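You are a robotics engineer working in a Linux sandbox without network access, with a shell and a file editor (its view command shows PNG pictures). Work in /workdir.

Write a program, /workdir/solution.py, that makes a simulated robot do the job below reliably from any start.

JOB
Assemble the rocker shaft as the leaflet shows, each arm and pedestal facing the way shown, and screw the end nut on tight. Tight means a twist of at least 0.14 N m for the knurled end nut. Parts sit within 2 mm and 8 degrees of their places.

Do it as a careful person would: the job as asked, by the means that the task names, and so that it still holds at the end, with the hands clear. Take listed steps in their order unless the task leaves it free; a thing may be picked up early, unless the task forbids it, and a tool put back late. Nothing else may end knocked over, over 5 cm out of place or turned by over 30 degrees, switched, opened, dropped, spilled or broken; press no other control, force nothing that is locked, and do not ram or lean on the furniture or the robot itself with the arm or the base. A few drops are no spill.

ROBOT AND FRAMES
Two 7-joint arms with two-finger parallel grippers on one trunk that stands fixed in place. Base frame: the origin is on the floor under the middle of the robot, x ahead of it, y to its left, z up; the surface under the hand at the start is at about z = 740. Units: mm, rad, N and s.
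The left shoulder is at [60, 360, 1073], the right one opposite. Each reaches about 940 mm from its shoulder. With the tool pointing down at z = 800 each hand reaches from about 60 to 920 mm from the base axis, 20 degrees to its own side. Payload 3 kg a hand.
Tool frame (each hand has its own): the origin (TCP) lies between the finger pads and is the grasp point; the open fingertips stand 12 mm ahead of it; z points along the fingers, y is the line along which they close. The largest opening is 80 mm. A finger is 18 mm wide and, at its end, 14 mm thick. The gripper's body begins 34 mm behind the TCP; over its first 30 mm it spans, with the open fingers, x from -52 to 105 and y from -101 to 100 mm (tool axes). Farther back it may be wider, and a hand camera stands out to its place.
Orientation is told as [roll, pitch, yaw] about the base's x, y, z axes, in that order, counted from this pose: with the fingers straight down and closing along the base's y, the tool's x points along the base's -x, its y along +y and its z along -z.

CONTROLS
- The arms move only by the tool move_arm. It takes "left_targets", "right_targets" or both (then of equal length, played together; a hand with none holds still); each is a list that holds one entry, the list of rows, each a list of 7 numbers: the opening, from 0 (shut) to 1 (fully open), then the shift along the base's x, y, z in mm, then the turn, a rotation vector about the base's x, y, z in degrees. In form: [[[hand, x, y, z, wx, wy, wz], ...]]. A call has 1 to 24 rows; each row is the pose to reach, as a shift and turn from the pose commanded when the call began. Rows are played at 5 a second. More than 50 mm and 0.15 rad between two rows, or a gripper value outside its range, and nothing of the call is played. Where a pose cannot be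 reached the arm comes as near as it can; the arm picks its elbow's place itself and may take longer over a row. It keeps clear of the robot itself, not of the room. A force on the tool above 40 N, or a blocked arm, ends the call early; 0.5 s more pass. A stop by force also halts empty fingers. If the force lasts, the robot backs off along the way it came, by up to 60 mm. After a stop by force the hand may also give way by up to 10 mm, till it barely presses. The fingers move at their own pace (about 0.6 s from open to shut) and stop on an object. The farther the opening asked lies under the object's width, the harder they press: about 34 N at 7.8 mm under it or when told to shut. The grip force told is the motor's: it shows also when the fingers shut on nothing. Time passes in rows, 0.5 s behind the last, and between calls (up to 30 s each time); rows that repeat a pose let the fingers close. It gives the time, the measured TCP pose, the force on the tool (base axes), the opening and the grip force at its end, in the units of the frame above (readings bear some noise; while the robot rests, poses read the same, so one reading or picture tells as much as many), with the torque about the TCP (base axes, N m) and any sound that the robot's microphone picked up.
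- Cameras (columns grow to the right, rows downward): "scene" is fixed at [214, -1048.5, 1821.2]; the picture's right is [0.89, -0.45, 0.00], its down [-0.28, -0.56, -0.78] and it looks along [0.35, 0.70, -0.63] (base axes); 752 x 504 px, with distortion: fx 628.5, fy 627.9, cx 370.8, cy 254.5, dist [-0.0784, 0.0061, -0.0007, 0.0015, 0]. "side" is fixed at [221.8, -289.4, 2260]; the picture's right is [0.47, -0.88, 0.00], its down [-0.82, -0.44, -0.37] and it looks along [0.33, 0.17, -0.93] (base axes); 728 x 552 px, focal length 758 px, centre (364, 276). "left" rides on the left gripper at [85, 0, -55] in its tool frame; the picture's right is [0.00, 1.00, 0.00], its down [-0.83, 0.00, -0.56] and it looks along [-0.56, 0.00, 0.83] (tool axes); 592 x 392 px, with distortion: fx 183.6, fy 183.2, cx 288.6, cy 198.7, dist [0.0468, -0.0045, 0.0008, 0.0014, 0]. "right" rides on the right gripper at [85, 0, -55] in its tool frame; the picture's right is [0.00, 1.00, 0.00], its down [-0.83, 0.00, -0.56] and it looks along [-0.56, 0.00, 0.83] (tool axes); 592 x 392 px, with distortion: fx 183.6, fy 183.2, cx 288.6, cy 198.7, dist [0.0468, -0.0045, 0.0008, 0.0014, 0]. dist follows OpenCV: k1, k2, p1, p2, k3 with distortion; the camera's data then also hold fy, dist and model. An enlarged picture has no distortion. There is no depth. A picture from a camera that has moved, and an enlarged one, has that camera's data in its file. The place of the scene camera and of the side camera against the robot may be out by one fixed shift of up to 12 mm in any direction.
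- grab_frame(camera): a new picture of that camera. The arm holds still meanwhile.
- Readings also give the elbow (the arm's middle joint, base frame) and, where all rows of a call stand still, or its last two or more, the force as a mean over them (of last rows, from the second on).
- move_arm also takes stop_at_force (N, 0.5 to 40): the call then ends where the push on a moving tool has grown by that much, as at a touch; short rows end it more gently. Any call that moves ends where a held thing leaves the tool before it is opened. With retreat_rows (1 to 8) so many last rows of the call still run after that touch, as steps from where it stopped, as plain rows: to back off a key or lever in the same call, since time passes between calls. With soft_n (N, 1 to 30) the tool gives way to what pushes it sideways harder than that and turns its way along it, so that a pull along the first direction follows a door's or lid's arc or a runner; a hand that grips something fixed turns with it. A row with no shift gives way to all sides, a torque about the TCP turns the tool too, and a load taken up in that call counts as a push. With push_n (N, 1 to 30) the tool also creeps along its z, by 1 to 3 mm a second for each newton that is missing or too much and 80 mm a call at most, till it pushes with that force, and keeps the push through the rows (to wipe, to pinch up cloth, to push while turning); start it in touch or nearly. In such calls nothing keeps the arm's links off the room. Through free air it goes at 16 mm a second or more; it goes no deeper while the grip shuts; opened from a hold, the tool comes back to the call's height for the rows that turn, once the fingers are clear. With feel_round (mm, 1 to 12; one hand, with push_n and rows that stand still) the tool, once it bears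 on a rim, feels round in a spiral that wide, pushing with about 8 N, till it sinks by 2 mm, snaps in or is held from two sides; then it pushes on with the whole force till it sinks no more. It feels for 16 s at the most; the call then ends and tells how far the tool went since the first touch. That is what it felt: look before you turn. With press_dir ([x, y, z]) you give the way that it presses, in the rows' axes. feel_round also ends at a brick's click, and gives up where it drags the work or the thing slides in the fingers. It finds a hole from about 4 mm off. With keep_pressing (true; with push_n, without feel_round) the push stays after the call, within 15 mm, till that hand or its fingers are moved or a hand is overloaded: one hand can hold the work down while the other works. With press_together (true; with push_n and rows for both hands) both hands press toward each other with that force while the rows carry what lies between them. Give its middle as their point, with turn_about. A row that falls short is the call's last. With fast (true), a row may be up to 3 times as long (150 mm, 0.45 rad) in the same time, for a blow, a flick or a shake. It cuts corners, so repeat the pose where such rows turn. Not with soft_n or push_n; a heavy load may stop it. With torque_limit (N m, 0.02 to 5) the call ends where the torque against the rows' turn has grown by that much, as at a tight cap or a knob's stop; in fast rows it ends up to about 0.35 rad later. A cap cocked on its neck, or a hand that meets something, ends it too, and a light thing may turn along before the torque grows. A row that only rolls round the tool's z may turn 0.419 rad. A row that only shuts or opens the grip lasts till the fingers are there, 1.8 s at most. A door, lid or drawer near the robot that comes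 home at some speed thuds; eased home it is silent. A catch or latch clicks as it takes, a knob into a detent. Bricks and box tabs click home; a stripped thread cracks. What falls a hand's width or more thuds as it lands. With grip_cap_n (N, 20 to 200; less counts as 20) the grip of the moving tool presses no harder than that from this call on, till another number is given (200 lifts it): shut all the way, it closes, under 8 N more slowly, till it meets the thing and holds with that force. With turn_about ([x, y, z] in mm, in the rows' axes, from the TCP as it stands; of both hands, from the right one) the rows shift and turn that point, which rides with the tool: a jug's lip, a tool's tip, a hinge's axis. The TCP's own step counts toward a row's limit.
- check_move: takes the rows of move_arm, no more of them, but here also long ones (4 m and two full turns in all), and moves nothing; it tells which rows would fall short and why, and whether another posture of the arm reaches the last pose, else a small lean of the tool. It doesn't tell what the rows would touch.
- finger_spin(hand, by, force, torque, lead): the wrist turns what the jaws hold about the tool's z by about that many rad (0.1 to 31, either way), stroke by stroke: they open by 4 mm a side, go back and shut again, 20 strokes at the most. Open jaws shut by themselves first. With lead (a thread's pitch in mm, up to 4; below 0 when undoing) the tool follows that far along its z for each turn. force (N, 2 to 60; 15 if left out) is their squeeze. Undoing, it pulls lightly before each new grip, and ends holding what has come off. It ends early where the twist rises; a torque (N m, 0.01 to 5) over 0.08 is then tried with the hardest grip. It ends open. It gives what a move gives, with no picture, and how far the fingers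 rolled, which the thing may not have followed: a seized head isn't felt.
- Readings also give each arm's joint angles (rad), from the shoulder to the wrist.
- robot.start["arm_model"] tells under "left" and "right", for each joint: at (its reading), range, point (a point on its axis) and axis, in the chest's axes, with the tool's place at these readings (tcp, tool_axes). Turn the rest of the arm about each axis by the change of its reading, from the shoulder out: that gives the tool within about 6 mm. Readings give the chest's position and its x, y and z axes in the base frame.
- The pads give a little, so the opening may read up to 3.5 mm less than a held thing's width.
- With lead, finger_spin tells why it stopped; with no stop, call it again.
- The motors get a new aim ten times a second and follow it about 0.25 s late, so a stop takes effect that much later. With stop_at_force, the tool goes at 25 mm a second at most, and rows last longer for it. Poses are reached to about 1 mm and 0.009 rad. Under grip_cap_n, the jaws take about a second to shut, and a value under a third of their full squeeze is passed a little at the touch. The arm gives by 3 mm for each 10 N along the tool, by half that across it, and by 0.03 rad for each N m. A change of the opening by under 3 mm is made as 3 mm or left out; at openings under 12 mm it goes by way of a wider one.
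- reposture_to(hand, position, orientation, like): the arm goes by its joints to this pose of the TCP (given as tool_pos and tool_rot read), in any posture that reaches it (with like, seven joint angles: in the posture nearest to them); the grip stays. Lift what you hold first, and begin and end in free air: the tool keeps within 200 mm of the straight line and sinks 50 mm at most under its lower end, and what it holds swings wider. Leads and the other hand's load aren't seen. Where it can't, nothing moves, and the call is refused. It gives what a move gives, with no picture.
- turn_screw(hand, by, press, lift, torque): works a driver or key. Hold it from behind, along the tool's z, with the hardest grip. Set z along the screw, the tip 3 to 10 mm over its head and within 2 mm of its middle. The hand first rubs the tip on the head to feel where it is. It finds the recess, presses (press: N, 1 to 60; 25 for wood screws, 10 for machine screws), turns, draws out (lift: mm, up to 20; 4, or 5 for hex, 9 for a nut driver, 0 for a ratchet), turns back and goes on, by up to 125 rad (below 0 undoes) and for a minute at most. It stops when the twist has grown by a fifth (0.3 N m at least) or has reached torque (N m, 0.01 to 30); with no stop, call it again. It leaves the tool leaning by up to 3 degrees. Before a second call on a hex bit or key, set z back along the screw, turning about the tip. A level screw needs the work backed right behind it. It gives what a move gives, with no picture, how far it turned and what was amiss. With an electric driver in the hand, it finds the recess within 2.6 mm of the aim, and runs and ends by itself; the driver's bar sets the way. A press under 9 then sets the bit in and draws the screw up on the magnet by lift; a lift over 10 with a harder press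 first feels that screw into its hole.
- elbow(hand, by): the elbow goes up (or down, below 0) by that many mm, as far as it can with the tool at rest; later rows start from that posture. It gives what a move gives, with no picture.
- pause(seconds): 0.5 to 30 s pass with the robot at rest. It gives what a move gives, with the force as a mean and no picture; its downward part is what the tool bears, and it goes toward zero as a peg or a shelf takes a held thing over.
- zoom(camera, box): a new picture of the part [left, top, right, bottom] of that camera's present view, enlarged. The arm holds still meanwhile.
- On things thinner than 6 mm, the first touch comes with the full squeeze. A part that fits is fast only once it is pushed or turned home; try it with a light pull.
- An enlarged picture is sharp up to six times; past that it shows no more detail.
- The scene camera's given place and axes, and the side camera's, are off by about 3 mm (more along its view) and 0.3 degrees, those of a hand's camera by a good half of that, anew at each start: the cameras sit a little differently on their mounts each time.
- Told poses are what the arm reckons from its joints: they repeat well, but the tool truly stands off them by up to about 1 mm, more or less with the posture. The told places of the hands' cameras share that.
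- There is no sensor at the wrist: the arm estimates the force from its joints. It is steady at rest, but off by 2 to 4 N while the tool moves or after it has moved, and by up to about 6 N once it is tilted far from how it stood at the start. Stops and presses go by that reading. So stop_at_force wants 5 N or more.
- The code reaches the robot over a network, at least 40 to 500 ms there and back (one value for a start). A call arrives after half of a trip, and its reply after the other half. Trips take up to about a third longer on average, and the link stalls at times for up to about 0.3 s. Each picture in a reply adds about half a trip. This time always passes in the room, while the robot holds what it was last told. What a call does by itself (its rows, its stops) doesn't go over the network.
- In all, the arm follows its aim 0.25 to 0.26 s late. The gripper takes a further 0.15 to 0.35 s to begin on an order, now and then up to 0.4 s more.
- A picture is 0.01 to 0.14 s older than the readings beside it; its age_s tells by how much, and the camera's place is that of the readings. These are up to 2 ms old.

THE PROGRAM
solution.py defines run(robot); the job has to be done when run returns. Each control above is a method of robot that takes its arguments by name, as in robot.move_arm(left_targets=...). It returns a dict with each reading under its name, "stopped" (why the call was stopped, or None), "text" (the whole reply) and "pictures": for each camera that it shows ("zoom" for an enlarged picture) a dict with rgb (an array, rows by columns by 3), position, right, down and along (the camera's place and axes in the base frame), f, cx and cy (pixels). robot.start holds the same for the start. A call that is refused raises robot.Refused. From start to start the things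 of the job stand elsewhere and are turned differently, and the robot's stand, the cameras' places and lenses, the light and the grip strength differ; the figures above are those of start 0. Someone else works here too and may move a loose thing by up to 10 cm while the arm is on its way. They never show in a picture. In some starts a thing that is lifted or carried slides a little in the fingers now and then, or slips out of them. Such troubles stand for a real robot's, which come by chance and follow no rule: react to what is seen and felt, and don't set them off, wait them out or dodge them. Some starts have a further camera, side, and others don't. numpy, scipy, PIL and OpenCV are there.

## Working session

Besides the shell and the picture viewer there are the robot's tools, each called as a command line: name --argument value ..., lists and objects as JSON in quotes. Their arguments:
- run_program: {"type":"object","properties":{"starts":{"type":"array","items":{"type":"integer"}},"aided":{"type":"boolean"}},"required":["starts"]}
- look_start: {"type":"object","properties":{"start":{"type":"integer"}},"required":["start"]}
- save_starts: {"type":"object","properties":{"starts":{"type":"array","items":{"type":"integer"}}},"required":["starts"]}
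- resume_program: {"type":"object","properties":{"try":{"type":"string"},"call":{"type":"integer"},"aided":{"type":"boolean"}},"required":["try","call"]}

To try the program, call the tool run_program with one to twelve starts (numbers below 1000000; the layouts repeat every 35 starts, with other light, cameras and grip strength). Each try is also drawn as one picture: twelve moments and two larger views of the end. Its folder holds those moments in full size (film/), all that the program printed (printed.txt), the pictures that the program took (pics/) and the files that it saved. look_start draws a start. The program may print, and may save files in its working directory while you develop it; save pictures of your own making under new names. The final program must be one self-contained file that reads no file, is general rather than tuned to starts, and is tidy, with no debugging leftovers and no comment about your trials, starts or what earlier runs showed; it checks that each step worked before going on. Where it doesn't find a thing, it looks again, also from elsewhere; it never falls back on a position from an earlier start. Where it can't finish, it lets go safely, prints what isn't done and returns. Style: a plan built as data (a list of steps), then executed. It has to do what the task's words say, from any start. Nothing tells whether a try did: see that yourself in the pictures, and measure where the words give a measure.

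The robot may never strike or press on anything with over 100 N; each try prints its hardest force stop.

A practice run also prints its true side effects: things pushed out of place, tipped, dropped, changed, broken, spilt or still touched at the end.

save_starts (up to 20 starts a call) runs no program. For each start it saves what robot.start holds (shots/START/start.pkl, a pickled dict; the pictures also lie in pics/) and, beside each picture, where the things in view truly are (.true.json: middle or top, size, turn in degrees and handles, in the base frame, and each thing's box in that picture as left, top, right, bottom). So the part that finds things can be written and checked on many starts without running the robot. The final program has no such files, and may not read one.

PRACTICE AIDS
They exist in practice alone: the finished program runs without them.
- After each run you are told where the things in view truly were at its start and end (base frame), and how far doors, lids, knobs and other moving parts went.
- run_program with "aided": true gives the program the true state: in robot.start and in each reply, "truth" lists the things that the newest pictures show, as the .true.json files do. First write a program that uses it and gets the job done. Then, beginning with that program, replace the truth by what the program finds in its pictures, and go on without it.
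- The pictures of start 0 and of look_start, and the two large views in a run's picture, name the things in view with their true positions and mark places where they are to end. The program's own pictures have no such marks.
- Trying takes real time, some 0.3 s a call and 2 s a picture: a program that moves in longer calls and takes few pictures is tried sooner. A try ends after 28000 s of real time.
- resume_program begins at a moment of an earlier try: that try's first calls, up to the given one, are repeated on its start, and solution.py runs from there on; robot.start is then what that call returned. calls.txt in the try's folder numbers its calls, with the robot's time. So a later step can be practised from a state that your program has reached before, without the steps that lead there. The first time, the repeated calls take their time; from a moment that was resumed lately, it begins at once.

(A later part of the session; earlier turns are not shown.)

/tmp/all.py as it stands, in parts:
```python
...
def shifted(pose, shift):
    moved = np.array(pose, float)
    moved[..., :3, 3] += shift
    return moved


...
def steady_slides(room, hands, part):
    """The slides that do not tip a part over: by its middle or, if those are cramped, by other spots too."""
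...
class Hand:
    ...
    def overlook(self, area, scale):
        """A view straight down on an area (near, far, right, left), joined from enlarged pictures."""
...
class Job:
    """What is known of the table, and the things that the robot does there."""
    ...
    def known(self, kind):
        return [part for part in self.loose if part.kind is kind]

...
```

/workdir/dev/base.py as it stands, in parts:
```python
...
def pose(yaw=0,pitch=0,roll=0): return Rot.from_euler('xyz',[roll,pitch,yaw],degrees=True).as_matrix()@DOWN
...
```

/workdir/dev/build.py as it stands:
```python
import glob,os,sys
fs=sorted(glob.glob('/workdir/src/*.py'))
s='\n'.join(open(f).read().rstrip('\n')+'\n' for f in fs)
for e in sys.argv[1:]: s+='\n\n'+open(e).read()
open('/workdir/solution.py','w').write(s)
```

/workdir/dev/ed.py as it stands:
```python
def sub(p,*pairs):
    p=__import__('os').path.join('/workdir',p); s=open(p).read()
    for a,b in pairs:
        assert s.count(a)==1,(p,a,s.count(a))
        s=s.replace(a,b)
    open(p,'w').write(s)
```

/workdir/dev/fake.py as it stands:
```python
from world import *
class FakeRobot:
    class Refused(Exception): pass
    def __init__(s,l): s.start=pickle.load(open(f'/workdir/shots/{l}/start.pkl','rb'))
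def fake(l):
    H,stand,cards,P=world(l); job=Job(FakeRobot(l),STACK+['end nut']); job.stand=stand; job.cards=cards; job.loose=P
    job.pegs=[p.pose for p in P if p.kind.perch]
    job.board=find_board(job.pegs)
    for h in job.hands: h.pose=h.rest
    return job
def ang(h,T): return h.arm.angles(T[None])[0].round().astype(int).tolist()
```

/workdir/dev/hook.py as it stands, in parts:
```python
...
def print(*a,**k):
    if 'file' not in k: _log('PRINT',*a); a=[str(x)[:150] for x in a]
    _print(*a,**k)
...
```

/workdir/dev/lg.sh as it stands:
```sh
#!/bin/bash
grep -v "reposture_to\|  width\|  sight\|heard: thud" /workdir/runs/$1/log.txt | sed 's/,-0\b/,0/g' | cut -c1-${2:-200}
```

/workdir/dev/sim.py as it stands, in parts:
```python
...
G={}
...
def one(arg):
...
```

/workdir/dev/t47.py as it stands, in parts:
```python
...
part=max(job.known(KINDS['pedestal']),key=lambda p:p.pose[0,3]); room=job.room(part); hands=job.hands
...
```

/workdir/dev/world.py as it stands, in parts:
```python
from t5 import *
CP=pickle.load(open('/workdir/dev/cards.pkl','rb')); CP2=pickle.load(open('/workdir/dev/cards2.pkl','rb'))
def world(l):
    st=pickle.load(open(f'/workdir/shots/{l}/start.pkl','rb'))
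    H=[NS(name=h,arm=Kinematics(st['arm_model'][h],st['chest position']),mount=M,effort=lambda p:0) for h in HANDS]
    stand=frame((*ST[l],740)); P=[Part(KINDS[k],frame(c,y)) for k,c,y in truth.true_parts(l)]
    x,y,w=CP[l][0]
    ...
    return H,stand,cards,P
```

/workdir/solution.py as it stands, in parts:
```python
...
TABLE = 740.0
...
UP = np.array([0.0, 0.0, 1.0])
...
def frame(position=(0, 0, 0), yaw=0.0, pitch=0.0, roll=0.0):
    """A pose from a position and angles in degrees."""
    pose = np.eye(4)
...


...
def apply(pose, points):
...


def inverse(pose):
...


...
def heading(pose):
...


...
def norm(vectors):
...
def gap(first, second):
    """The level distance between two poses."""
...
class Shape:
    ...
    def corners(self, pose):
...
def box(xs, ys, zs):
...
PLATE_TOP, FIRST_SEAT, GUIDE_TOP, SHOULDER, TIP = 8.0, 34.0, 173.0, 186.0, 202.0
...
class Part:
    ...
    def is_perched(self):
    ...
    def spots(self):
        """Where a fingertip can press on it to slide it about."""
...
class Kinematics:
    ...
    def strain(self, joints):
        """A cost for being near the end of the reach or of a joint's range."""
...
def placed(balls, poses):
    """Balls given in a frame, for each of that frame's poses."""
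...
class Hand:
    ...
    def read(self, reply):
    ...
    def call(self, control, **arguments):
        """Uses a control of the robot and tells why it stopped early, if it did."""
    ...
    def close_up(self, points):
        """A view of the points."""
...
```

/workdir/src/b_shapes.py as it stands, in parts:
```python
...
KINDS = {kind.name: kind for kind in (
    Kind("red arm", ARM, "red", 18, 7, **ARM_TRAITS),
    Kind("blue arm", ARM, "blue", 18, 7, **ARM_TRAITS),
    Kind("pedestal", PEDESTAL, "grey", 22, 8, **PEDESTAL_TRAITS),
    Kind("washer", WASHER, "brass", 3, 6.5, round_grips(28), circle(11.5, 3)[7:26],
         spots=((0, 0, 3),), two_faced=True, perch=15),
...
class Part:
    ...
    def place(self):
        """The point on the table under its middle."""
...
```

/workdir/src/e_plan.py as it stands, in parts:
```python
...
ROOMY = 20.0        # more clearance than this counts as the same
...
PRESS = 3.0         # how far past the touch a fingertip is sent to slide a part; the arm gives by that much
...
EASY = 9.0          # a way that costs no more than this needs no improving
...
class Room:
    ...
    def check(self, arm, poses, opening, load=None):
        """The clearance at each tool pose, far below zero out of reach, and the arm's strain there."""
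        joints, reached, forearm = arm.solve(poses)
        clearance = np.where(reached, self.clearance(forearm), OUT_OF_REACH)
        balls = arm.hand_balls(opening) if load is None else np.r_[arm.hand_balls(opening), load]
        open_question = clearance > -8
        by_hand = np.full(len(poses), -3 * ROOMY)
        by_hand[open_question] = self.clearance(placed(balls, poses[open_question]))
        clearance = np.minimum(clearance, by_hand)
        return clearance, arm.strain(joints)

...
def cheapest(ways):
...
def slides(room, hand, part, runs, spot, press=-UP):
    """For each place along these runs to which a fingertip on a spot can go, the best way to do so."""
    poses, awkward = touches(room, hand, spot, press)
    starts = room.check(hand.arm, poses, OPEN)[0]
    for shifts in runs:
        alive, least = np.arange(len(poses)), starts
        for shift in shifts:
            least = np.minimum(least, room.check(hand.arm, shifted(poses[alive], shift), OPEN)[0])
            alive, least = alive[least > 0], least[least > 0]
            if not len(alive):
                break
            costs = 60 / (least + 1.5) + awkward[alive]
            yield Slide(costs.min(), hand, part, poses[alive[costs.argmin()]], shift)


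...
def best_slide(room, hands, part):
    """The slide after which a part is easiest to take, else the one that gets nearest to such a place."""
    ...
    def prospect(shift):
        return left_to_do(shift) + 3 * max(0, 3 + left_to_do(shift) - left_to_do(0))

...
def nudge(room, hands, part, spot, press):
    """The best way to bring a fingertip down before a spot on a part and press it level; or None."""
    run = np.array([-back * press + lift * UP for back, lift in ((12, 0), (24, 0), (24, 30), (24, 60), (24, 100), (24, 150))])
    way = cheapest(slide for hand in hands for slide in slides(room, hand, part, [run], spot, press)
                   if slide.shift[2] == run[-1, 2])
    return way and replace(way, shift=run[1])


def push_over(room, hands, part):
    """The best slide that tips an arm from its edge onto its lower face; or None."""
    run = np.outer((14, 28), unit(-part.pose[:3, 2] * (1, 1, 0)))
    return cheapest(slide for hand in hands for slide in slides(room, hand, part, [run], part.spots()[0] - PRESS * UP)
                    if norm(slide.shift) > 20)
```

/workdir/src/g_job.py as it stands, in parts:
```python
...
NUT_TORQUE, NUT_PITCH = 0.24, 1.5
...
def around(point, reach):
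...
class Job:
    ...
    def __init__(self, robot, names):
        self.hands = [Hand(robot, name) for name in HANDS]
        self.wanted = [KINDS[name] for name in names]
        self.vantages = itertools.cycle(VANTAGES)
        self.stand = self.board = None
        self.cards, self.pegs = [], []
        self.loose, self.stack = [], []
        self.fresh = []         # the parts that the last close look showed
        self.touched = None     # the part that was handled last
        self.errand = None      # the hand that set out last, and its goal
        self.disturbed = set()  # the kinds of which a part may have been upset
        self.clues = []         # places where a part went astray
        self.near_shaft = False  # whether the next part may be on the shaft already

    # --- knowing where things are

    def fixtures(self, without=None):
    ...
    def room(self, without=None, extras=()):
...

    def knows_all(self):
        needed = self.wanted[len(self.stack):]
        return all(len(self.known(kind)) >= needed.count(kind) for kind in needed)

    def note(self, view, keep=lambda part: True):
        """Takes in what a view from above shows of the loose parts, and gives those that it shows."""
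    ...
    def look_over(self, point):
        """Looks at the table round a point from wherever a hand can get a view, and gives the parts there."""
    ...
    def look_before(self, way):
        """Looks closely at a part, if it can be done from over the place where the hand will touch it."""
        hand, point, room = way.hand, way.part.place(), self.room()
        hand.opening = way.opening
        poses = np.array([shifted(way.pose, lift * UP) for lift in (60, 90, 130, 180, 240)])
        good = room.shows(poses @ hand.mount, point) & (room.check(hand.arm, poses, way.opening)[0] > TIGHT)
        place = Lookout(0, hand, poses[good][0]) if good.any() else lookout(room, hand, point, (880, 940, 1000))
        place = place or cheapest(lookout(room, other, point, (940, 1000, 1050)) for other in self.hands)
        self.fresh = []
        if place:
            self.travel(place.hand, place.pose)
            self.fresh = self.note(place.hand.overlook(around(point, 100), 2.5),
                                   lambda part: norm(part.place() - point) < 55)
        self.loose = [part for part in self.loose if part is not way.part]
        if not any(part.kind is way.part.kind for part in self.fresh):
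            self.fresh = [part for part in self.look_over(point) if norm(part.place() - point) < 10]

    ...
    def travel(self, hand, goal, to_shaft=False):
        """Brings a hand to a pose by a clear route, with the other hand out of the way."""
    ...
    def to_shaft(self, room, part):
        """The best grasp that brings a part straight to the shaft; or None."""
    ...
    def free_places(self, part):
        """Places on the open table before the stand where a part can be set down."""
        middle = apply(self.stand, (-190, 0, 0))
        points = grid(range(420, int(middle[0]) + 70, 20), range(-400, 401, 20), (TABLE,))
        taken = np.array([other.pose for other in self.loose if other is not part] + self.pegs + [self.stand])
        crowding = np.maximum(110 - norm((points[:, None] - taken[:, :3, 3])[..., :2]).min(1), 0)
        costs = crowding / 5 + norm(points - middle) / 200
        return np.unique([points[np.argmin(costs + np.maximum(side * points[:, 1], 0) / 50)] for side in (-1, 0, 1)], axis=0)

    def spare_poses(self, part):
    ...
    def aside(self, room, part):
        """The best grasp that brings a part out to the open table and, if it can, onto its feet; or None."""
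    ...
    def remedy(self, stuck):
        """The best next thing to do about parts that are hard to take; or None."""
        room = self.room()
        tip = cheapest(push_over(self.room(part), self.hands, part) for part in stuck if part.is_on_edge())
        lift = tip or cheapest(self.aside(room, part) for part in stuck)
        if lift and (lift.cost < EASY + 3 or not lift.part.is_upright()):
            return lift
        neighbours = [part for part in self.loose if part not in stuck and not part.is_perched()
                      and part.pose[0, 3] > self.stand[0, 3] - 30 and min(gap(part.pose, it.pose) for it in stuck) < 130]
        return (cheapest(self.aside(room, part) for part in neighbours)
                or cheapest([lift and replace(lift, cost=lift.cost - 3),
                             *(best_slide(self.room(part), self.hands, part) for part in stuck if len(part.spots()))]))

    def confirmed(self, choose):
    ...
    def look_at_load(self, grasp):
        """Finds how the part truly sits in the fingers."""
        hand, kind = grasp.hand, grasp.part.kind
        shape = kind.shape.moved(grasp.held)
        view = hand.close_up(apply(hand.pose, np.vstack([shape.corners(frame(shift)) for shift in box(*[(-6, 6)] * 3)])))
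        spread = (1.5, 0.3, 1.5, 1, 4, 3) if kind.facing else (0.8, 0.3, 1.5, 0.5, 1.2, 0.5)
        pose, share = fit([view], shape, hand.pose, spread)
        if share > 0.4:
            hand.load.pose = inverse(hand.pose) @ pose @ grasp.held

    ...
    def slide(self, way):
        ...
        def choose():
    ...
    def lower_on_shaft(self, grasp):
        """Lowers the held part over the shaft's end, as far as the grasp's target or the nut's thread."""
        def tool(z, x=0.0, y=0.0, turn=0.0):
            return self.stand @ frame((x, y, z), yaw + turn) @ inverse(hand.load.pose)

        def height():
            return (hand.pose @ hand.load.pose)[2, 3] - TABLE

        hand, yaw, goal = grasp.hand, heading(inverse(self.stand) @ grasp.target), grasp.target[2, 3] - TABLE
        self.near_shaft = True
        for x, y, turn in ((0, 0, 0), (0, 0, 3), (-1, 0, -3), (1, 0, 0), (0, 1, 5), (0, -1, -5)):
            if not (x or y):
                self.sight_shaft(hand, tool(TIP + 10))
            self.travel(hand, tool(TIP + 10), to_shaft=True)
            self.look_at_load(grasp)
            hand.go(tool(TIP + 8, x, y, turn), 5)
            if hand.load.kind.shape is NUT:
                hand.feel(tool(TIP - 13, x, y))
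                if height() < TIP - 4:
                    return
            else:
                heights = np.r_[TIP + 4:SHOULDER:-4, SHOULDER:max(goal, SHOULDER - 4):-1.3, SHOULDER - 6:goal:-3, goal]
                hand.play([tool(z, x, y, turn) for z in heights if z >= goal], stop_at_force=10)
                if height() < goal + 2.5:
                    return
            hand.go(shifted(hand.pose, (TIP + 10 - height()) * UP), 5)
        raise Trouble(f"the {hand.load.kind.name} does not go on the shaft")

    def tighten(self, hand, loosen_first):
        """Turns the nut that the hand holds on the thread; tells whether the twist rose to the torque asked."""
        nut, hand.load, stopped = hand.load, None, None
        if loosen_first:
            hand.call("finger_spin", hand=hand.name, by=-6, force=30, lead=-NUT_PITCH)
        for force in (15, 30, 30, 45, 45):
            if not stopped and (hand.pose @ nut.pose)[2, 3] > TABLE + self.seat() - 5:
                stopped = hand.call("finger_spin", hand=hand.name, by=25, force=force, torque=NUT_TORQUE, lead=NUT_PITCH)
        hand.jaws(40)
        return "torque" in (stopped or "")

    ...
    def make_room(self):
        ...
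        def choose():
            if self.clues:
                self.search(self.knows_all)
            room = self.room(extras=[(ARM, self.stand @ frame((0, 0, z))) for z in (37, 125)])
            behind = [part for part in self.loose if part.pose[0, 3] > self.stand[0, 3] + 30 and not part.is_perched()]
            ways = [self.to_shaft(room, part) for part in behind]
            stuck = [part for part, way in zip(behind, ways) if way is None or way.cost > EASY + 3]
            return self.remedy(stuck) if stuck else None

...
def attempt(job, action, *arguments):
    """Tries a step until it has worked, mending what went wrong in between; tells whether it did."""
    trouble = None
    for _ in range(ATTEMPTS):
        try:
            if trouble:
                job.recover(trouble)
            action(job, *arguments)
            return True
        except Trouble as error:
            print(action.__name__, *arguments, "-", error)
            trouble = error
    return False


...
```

```bash
cd /workdir; python3 - <<'EOF'
import sys; sys.path.insert(0,'dev')
from ed import sub
sub('dev/build.py',("s='\\n'.join(open(f).read().rstrip('\\n')+'\\n' for f in fs)","s='\\n\\n'.join(open(f).read().strip('\\n')+'\\n' for f in fs)"))
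sub('src/e_plan.py',
('''    run = np.array([-back * press + lift * UP for back, lift in ((12, 0), (24, 0), (24, 30), (24, 60), (24, 100), (24, 150))])
''','''    run = np.outer((12, 24, 24, 24, 24, 24), -press) + np.outer((0, 0, 30, 60, 100, 150), UP)
'''),
('''    return cheapest(slide for hand in hands for slide in slides(room, hand, part, [run], part.spots()[0] - PRESS * UP)
                    if norm(slide.shift) > 20)''','''    spot = part.spots()[0] - PRESS * UP
    return cheapest(slide for hand in hands for slide in slides(room, hand, part, [run], spot)
                    if norm(slide.shift) > 20)'''),
('''        open_question = clearance > -8
        by_hand = np.full(len(poses), -3 * ROOMY)
        by_hand[open_question] = self.clearance(placed(balls, poses[open_question]))
        clearance = np.minimum(clearance, by_hand)
        return clearance, arm.strain(joints)''','''        hopeful, by_hand = clearance > -8, np.full(len(poses), -3 * ROOMY)
        by_hand[hopeful] = self.clearance(placed(balls, poses[hopeful]))
        return np.minimum(clearance, by_hand), arm.strain(joints)'''))
sub('src/g_job.py',
('''        return np.unique([points[np.argmin(costs + np.maximum(side * points[:, 1], 0) / 50)] for side in (-1, 0, 1)], axis=0)
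''','''        best = {np.argmin(costs + np.maximum(side * points[:, 1], 0) / 50) for side in (-1, 0, 1)}
        return points[sorted(best)]
'''),
('''        neighbours = [part for part in self.loose if part not in stuck and not part.is_perched()
                      and part.pose[0, 3] > self.stand[0, 3] - 30 and min(gap(part.pose, it.pose) for it in stuck) < 130]
        return (cheapest(self.aside(room, part) for part in neighbours)
                or cheapest([lift and replace(lift, cost=lift.cost - 3),
                             *(best_slide(self.room(part), self.hands, part) for part in stuck if len(part.spots()))]))
''','''        neighbours = [part for part in self.lying_behind(-30)
                      if part not in stuck and min(gap(part.pose, other.pose) for other in stuck) < 130]
        pushes = (best_slide(self.room(part), self.hands, part) for part in stuck if part.kind.spots)
        return (cheapest(self.aside(room, part) for part in neighbours)
                or cheapest([lift and replace(lift, cost=lift.cost - 3), *pushes]))
'''),
('''    def knows_all(self):''','''    def lying_behind(self, depth):
        """The parts on the table that lie more than so far beyond the shaft."""
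        return [part for part in self.loose if part.pose[0, 3] > self.stand[0, 3] + depth and not part.is_perched()]

    def knows_all(self):'''),
('''            behind = [part for part in self.loose if part.pose[0, 3] > self.stand[0, 3] + 30 and not part.is_perched()]
            ways = [self.to_shaft(room, part) for part in behind]
            stuck = [part for part, way in zip(behind, ways) if way is None or way.cost > EASY + 3]
''','''            ways = {part: self.to_shaft(room, part) for part in self.lying_behind(30)}
            stuck = [part for part, way in ways.items() if way is None or way.cost > EASY + 3]
'''),
('''        view = hand.close_up(apply(hand.pose, np.vstack([shape.corners(frame(shift)) for shift in box(*[(-6, 6)] * 3)])))
''','''        extent = np.vstack([shape.corners(frame(shift)) for shift in box((-6, 6), (-6, 6), (-6, 6))])
        view = hand.close_up(apply(hand.pose, extent))
'''),
('''        hand, yaw, goal = grasp.hand, heading(inverse(self.stand) @ grasp.target), grasp.target[2, 3] - TABLE
''','''        hand, yaw, goal = grasp.hand, heading(inverse(self.stand) @ grasp.target), grasp.target[2, 3] - TABLE
        heights = np.r_[TIP + 4:SHOULDER:-4, SHOULDER:max(goal, SHOULDER - 4):-1.3, SHOULDER - 6:goal:-3, goal]
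'''),
('''                heights = np.r_[TIP + 4:SHOULDER:-4, SHOULDER:max(goal, SHOULDER - 4):-1.3, SHOULDER - 6:goal:-3, goal]
''',''),
('''                stopped = hand.call("finger_spin", hand=hand.name, by=25, force=force, torque=NUT_TORQUE, lead=NUT_PITCH)''',
'''                stopped = hand.call("finger_spin", hand=hand.name, by=25, force=force, torque=NUT_TORQUE,
                                    lead=NUT_PITCH)'''),
('        except Trouble as error:','        except (Trouble, ValueError, cv2.error) as error:'))
EOF
python3 dev/build.py; awk 'length>118 {print FILENAME":"FNR": "length}' src/*.py; grep -n -B3 -A2 "^# -----" solution.py | head -30; cd dev; OMP_NUM_THREADS=1 timeout 570 python3 sim.py 2 5 8 13 16 19 23 30 32 33
```

```text
18-UP = np.array([0.0, 0.0, 1.0])
19-
20-
21:# ------------------------------------------------------------------------------------ geometry
22-
23-def frame(position=(0, 0, 0), yaw=0.0, pitch=0.0, roll=0.0):
--
114-    return float(norm(first[:2, 3] - second[:2, 3]))
115-
116-
117:# -------------------------------------------------------------------------------------- shapes
118-
119-@dataclass(eq=False)
--
335-        return cv2.pointPolygonTest(outline, (spot + 0.45 * (spot[2] - TABLE) * unit(way))[:2].tolist(), True)
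336-
337-
338:# -------------------------------------------------------------------------------------- vision
339-
340-class View:
--
708-                                (0.7, 0.7, 1 + loose, loose, loose, 4 * kind.facing)))
709-
710-
711:# ---------------------------------------------------------------------------------- kinematics
712-
713-UPPER_ARM, FOREARM = 326.6, 392.8       # from the shoulder to the elbow, and on to the wrist
--
812-    return np.concatenate([centres, np.broadcast_to(balls[:, 3:], centres.shape[:2] + (1,))], 2)
813-
L2/0 ok aside 1 slides [] troubles 0 worst 9 calls 238 cpu 15
L5/0 ok aside 2 slides [6, 4] troubles 0 worst -99 calls 267 cpu 85
L8/0 ok aside 0 slides [1] troubles 0 worst -1 calls 235 cpu 17
L13/0 ok aside 3 slides [8] troubles 0 worst 9 calls 264 cpu 22
L16/0 ok aside 2 slides [12] troubles 0 worst 9 calls 256 cpu 19
L19/0 ok aside 0 slides [8, 15] troubles 0 worst 9 calls 240 cpu 38
L23/0 ok aside 0 slides [4] troubles 0 worst 9 calls 222 cpu 34
L30/0 ok aside 1 slides [18, 11] troubles 0 worst 9 calls 256 cpu 58
L32/0 ok aside 2 slides [6, 11] troubles 0 worst -99 calls 267 cpu 29
L33/0 ok aside 1 slides [10] troubles 0 worst 9 calls 244 cpu 27
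```

```bash
cd /workdir/dev; grep -h -A1 "SLIDE\|ASIDE\|clearance" /tmp/sim_8_0.txt /tmp/sim_5_0.txt /tmp/sim_32_0.txt | grep -v "sight\|^--" | cut -c1-170; bash lg.sh 029_start164 200 | grep "SLIDE\|TAKE ped\|saw.*pedestal(8" | cut -c1-170 | head -16;  bash lg.sh 029_start165 200 | grep "SLIDE\|TAKE ped\|saw.*pedestal(8" | cut -c1-170 | head
```

```text
SLIDE blue arm (179,-35,740|-80,0,0) left (168,-7,803|163,32,-53) [-42. -42.   0.] cost 21.6 clear 1
   ! clearance -1 left (168,-7,798|163,32,-53) {'stop_at_force': 7}
take washer left (14,-170,763|175,0,0) cost 5.4 clear 5 7 (0,0,916|-0,0,0)
ASIDE blue arm left (31,138,756|-86,0,0) cost 5.9 clear 5 20 (-170,-70,756|4,0,0)
SLIDE pedestal (79,25,740|65,0,0) left (92,18,805|-174,-23,38) [  -0. -120.    0.] cost 11.5 clear 6
SLIDE pedestal (155,37,740|-19,0,0) left (191,8,791|54,12,-21) [-58.  16.   0.] cost 17.9 clear 4
   ! clearance -99 left (191,8,786|54,12,-21) {'stop_at_force': 7}
   ! clearance -1 left (133,23,786|54,12,-21) {'stop_at_force': 16}
ASIDE pedestal left (106,50,760|62,10,7) cost 10.4 clear 4 20 (-247,-159,760|2,10,0)
take washer left (21,-170,763|-10,0,0) cost 5.6 clear 5 7 (0,-0,916|0,0,0)
ASIDE pedestal left (106,90,759|7,10,0) cost 9.5 clear 4 20 (-188,-113,759|-23,10,0)
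SLIDE red arm (191,-41,740|89,0,0) left (155,-67,790|-46,-25,-24) [-24.  42.   0.] cost 18.6 clear 6
   ! clearance -99 left (155,-67,785|-46,-25,-24) {'stop_at_force': 7}
SLIDE red arm (167,0,740|89,0,0) left (172,-32,801|-168,-2,42) [-42.  73.   0.] cost 8.7 clear 11
ASIDE red arm left (127,73,756|179,-9,0) cost 7.4 clear 5 20 (-249,-220,756|179,-9,0)
take washer left (65,-129,763|177,0,0) cost 5.4 clear 5 7 (0,0,916|-0,0,0)
 114 c72   saw v006_top pedestal(884.0,29.6,740.0|110,0,0)err(-1.6,0.8,0|1)
 114 c72 SLIDE pedestal right (852.1,45.8,810.8|-6,-35,61) [  3. -12.   0.] cost 52.8 clear 6
 170 c86   saw v007_top pedestal(889.1,20.6,740.0|109,0,0)err(-0.7,1.1,0|-1)
 170 c86 SLIDE pedestal right (866.5,31.1,810.0|-12,-36,60) [-12.   3.   0.] cost 57.1 clear 6
 223 c102   saw v008_top pedestal(878.1,22.2,740.0|110,0,0)err(-0.5,0.3,0|1)
 223 c102 SLIDE pedestal right (872.1,-23.3,779.7|7,-34,-4) [-16. -58.   0.] cost 28.5 clear 8
 260 c115   saw v009_top pedestal(862.8,-35.1,740.0|110,0,0)err(0.1,0.4,0|0)
 260 c115 TAKE pedestal right (856.5,-29.6,757.9|-151,30,0) open 60.0 cost 13.3 to (482.7,-127.9,757.9|-1,30,0)
 469 c221 TAKE pedestal left (714.5,352.6,759.0|21,0,0) open 44.0 cost 4.4 to (720.4,70.0,927.0|-0,0,0)
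 792 c404 TAKE pedestal left (480.8,-120.5,759.0|-92,0,0) open 44.0 cost 5.1 to (720.8,70.6,927.0|-0,0,0)
 847 c433 TAKE pedestal left (480.1,-114.8,759.0|-90,0,0) open 44.0 cost 5.1 to (720.8,70.6,927.0|-0,0,0)
  52 c48   saw v005_top pedestal(894.7,-34.8,740.0|-106,0,0)err(2.3,1.5,0|1)
  52 c48 SLIDE pedestal right (857.0,-26.0,805.5|13,-34,47) [-16. -58.   0.] cost 32.6 clear 1
 109 c63   saw v006_top pedestal(877.3,-93.5,740.0|-107,0,0)err(-1.1,0.1,0|0)
 109 c63 TAKE pedestal right (870.8,-102.5,764.5|172,30,-14) open 60.0 cost 16.1 to (466.4,9.1,764.5|-8,30,0)
 255 c143 TAKE pedestal right (569.7,76.2,759.0|52,0,0) open 44.0 cost 4.4 to (719.8,-29.8,927.0|0,0,0)
 627 c380 TAKE pedestal right (461.6,0.6,758.9|75,10,0) open 44.0 cost 5.7 to (721.4,-29.9,926.9|0,10,0)
```

```bash
cd /workdir; sed -i 's|costs = 60 / (least + 1.5) + awkward|costs = 60 / (least + 0.5) + awkward|' src/e_plan.py; cd dev; OMP_NUM_THREADS=1 timeout 570 python3 sim.py 24 25 8 5; cd ..; python3 dev/build.py dev/hook.py
```

```text
L24/0 FAIL aside 1 slides [5, 2] troubles 6 worst -99 calls 518 cpu 92
L25/0 ok aside 1 slides [6, 7, 17] troubles 0 worst 9 calls 260 cpu 66
L8/0 ok aside 0 slides [9, 9] troubles 0 worst -99 calls 238 cpu 28
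L5/0 ok aside 2 slides [6, 9] troubles 0 worst 9 calls 262 cpu 103
```

```bash
cd /workdir/dev; grep -h "SLIDE\|ASIDE\|PRINT" /tmp/sim_24_0.txt | cut -c1-170; cat > t51.py <<'EOF'
from fake import *
job=fake(24); part=max(job.known(KINDS['pedestal']),key=lambda p:p.pose[0,3]); p0=part.pose
for d in eval(sys.argv[1]):
    part.pose=shifted(p0,(*d,0)); room=job.room(part); t=time.time(); O=steady_slides(room,job.hands[1:],part)
    best={}
    for s in O:
        a=int(round(np.degrees(np.arctan2(s.shift[1],s.shift[0])))); best.setdefault(a,{}); L=int(round(norm(s.shift))); best[a][L]=min(best[a].get(L,99),int(s.cost))
    print(d,'%.0fs'%(time.time()-t),{a:dict(sorted(v.items())[:4]) for a,v in sorted(best.items())})
EOF
OMP_NUM_THREADS=1 python3 t51.py "[(0,0),(3,-12),(6,-23),(-5,-8),(-8,0)]"
```

```text
ASIDE blue arm left (50,163,759|-69,0,7) cost 9.0 clear 5 20 (-240,-71,759|-9,0,0)
SLIDE pedestal (165,-40,740|109,0,0) right (136,-31,811|-9,-35,64) [-3.  5.  0.] cost 62.2 clear 5
SLIDE pedestal (163,-35,740|109,0,0) right (136,-27,809|-7,-38,61) [-2.  6.  0.] cost 76.5 clear 2
PRINT thread pedestal - the pedestal lies where no hand can take it
PRINT thread pedestal - no pedestal is to be seen
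PRINT thread pedestal - no pedestal is to be seen
PRINT thread pedestal - no pedestal is to be seen
PRINT thread pedestal - no pedestal is to be seen
PRINT thread pedestal - no pedestal is to be seen
(0, 0) 3s {-90: {6: 65, 12: 65, 24: 65}, -75: {6: 61, 12: 61, 24: 61}, -60: {6: 60}, -45: {6: 32, 12: 44}, -30: {6: 28}, -15: {6: 40}, 0: {6: 41}, 45: {6: 85}, 60: {6: 70}, 75: {6: 48}, 90: {6: 29}, 105: {6: 27, 12: 42}, 120: {6: 28, 12: 75}, 135: {6: 35, 12: 80}, 150: {6: 52}, 165: {6: 57, 12: 57}}
(3, -12) 4s {-135: {6: 52}, -120: {6: 43, 12: 43}, -105: {6: 31, 12: 31}, -90: {6: 26, 12: 31}, -75: {6: 21, 12: 24}, -60: {6: 21, 12: 23}, -45: {6: 19, 12: 22}, -30: {6: 20, 12: 26}, -15: {6: 18}, 0: {6: 20}, 15: {6: 21}, 30: {6: 22}, 45: {6: 21}, 60: {6: 21}, 75: {6: 18, 12: 41}, 90: {6: 18, 12: 19}, 105: {6: 18, 12: 19}, 120: {6: 18, 12: 19, 24: 99}, 135: {6: 20, 12: 21}, 150: {6: 26, 12: 26}, 165: {6: 32, 12: 34}, 180: {6: 73}}
(6, -23) 4s {-165: {6: 23, 12: 40}, -150: {6: 25, 12: 37}, -135: {6: 26}, -45: {6: 17}, -30: {6: 17}, -15: {6: 17}, 0: {6: 17}, 15: {6: 17}, 30: {6: 17}, 45: {6: 17, 12: 47}, 60: {6: 17, 12: 51}, 75: {6: 16, 12: 23}, 90: {6: 15, 12: 16}, 105: {6: 15, 12: 16, 24: 28}, 120: {6: 15, 12: 17, 24: 20}, 135: {6: 18, 12: 21, 24: 28}, 150: {6: 22, 12: 26, 24: 55}, 165: {6: 21, 12: 33, 24: 35}, 180: {6: 22, 12: 35}}
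(-5, -8) 4s {-165: {6: 30, 12: 37}, -150: {6: 80}, -135: {6: 77}, -120: {6: 80, 12: 99}, -105: {6: 29, 12: 29, 24: 37, 36: 50}, -90: {6: 23, 12: 23}, -75: {6: 19, 12: 19}, -60: {6: 18, 12: 18}, -45: {6: 16, 12: 19, 24: 41}, -30: {6: 19, 12: 21}, -15: {6: 17, 12: 24}, 0: {6: 17, 12: 26}, 15: {6: 17, 12: 47}, 30: {6: 17, 12: 47}, 45: {6: 17, 12: 44}, 60: {6: 17, 12: 25}, 75: {6: 17, 12: 21}, 90: {6: 16, 12: 19}, 105: {6: 16, 12: 17, 24: 43}, 120: {6: 16, 12: 19}, 135: {6: 19, 12: 23}, 150: {6: 20, 12: 27, 24: 59}, 165: {6: 20, 12: 27}, 180: {6: 25, 12: 31}}
(-8, 0) 4s {-165: {6: 29, 12: 52}, -105: {6: 35, 12: 35}, -90: {6: 31, 12: 31, 24: 59}, -75: {6: 26, 12: 26, 24: 26}, -60: {6: 22, 12: 24, 24: 50}, -45: {6: 24, 12: 29, 24: 84}, -30: {6: 22, 12: 45}, -15: {6: 26, 12: 45}, 0: {6: 25, 12: 48}, 15: {6: 25}, 30: {6: 25}, 45: {6: 25}, 60: {6: 25, 12: 54}, 75: {6: 22, 12: 39}, 90: {6: 22, 12: 34}, 105: {6: 21, 12: 32}, 120: {6: 21, 12: 32}, 135: {6: 25, 12: 29, 24: 76}, 150: {6: 24, 12: 38}, 165: {6: 22, 12: 38}, 180: {6: 26, 12: 48}}
```

```bash
cd /workdir; sed -i 's|return left_to_do(shift) + 3 \* max(0, 3 +|return left_to_do(shift) + 10 * max(0, 3 +|' src/e_plan.py; cd dev; OMP_NUM_THREADS=1 timeout 570 python3 sim.py 24 24/1 24/2 25/1 25/2 24/3; cd ..; python3 dev/build.py dev/hook.py
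```

```text
L24/0 ok aside 2 slides [1, 4, 7, 17] troubles 0 worst -99 calls 298 cpu 111
L24/1 FAIL aside 0 slides [] troubles 6 worst 9 calls 190 cpu 278
L24/2 ok aside 2 slides [4, 4, 3] troubles 0 worst -99 calls 297 cpu 122
L25/1 ok aside 1 slides [4] troubles 0 worst 9 calls 244 cpu 40
L25/2 ok aside 1 slides [2] troubles 0 worst 9 calls 244 cpu 45
L24/3 ok aside 2 slides [3, 3, 4, 7, 15] troubles 0 worst -99 calls 316 cpu 127
```

```bash
cd /workdir/dev; grep -v "sight" /tmp/sim_24_1.txt | cut -c1-150 | head -14; grep -n "def prepare" *.py
```

```text
PRINT make_room - the part is not where it was seen
PRINT make_room - the part is not where it was seen
PRINT make_room - the part is not where it was seen
PRINT make_room - the part is not where it was seen
PRINT make_room - the part is not where it was seen
PRINT make_room - the part is not where it was seen
```

```bash
cd /workdir/dev; cat > t52.py <<'EOF'
import sim
from sim import *
import sys
f=Job.look_before
def g(s,w):
    f(s,w); sys.stdout.write('%s %s %s %.1f fresh %s\n'%(type(w).__name__,w.part.kind.name,(w.part.pose[:2,3]-s.stand[:2,3]).round(),w.cost,[p.kind.name for p in s.fresh])); G['n']=G.get('n',0)+1
    if G['n']>6: raise RuntimeError
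Job.look_before=g
one((24,1))
EOF
OMP_NUM_THREADS=1 python3 t52.py
```

```text
Grasp blue arm [ 50. 163.] 9.7 fresh ['blue arm']
Slide pedestal [166. -40.] 70.2 fresh ['pedestal']
Grasp blue arm [ 50. 163.] 9.7 fresh ['blue arm']
Slide pedestal [165. -40.] 58.2 fresh ['pedestal']
Grasp blue arm [ 51. 163.] 9.8 fresh ['blue arm']
Slide pedestal [165. -40.] 65.4 fresh ['pedestal']
Grasp blue arm [ 50. 164.] 9.7 fresh ['blue arm']
```

```bash
cd /workdir; grep -n "fresh" src/*.py dev/hook.py | cut -c1-150; python3 - <<'EOF'
import sys; sys.path.insert(0,'dev')
from ed import sub
sub('src/g_job.py',
('        self.fresh = []         # the parts that the last close look showed\n',''),
('''"""Looks closely at a part, if it can be done from over the place where the hand will touch it."""''',
 '''"""Looks closely at a part, best from over where the hand will touch it; gives the parts found there."""'''),
('''        self.fresh = []
        if place:
            self.travel(place.hand, place.pose)
            self.fresh = self.note(place.hand.overlook(around(point, 100), 2.5),
                                   lambda part: norm(part.place() - point) < 55)
        self.loose = [part for part in self.loose if part is not way.part]
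        if not any(part.kind is way.part.kind for part in self.fresh):
            self.fresh = [part for part in self.look_over(point) if norm(part.place() - point) < 10]
''','''        found = []
        if place:
            self.travel(place.hand, place.pose)
            found = self.note(place.hand.overlook(around(point, 100), 2.5),
                              lambda part: norm(part.place() - point) < 55)
        self.loose = [part for part in self.loose if part is not way.part]
        if any(part.kind is way.part.kind for part in found):
            return found
        return [part for part in self.look_over(point) if norm(part.place() - point) < 10]
'''),
('''        self.fresh = []
        for _ in range(8):
            way = choose()
            if way is None or way.part in self.fresh:
                return way
            self.look_before(way)
''','''        fresh = []
        for _ in range(8):
            way = choose()
            if way is None or way.part in fresh:
                return way
            fresh += self.look_before(way)
'''))
EOF
cd dev; OMP_NUM_THREADS=1 timeout 570 python3 sim.py 24/1 24/4 24/5 13/1; cd ..; python3 dev/build.py dev/hook.py
```

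```text
src/f_hand.py:5:    """Something went wrong that a fresh look may mend."""
src/g_job.py:24:        self.fresh = []         # the parts that the last close look showed
src/g_job.py:106:        self.fresh = []
src/g_job.py:109:            self.fresh = self.note(place.hand.overlook(around(point, 100), 2.5),
src/g_job.py:112:        if not any(part.kind is way.part.kind for part in self.fresh):
src/g_job.py:113:            self.fresh = [part for part in self.look_over(point) if norm(part.place() - point) < 10]
src/g_job.py:236:        self.fresh = []
src/g_job.py:239:            if way is None or way.part in self.fresh:
L24/1 ok aside 2 slides [2, 2, 10] troubles 0 worst -99 calls 279 cpu 83
L24/4 ok aside 2 slides [2, 2, 6] troubles 0 worst -99 calls 284 cpu 85
L24/5 ok aside 2 slides [2, 3, 11] troubles 0 worst -99 calls 279 cpu 83
L13/1 ok aside 3 slides [8] troubles 0 worst 9 calls 266 cpu 23
```

```bash
cd /workdir && ls && wc -l src/*.py solution.py && python3 dev/build.py dev/hook.py && python3 -c "import ast;ast.parse(open('solution.py').read())" && cat dev/lg.sh
```

```text
dev
pics
runs
shots
solution.py
src
start0
   115 src/a_base.py
   219 src/b_shapes.py
   371 src/c_vision.py
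   104 src/d_kin.py
   324 src/e_plan.py
   177 src/f_hand.py
   571 src/g_job.py
  1982 solution.py
  3863 total
#!/bin/bash
grep -v "reposture_to\|  width\|  sight\|heard: thud" /workdir/runs/$1/log.txt | sed 's/,-0\b/,0/g' | cut -c1-${2:-200}
```

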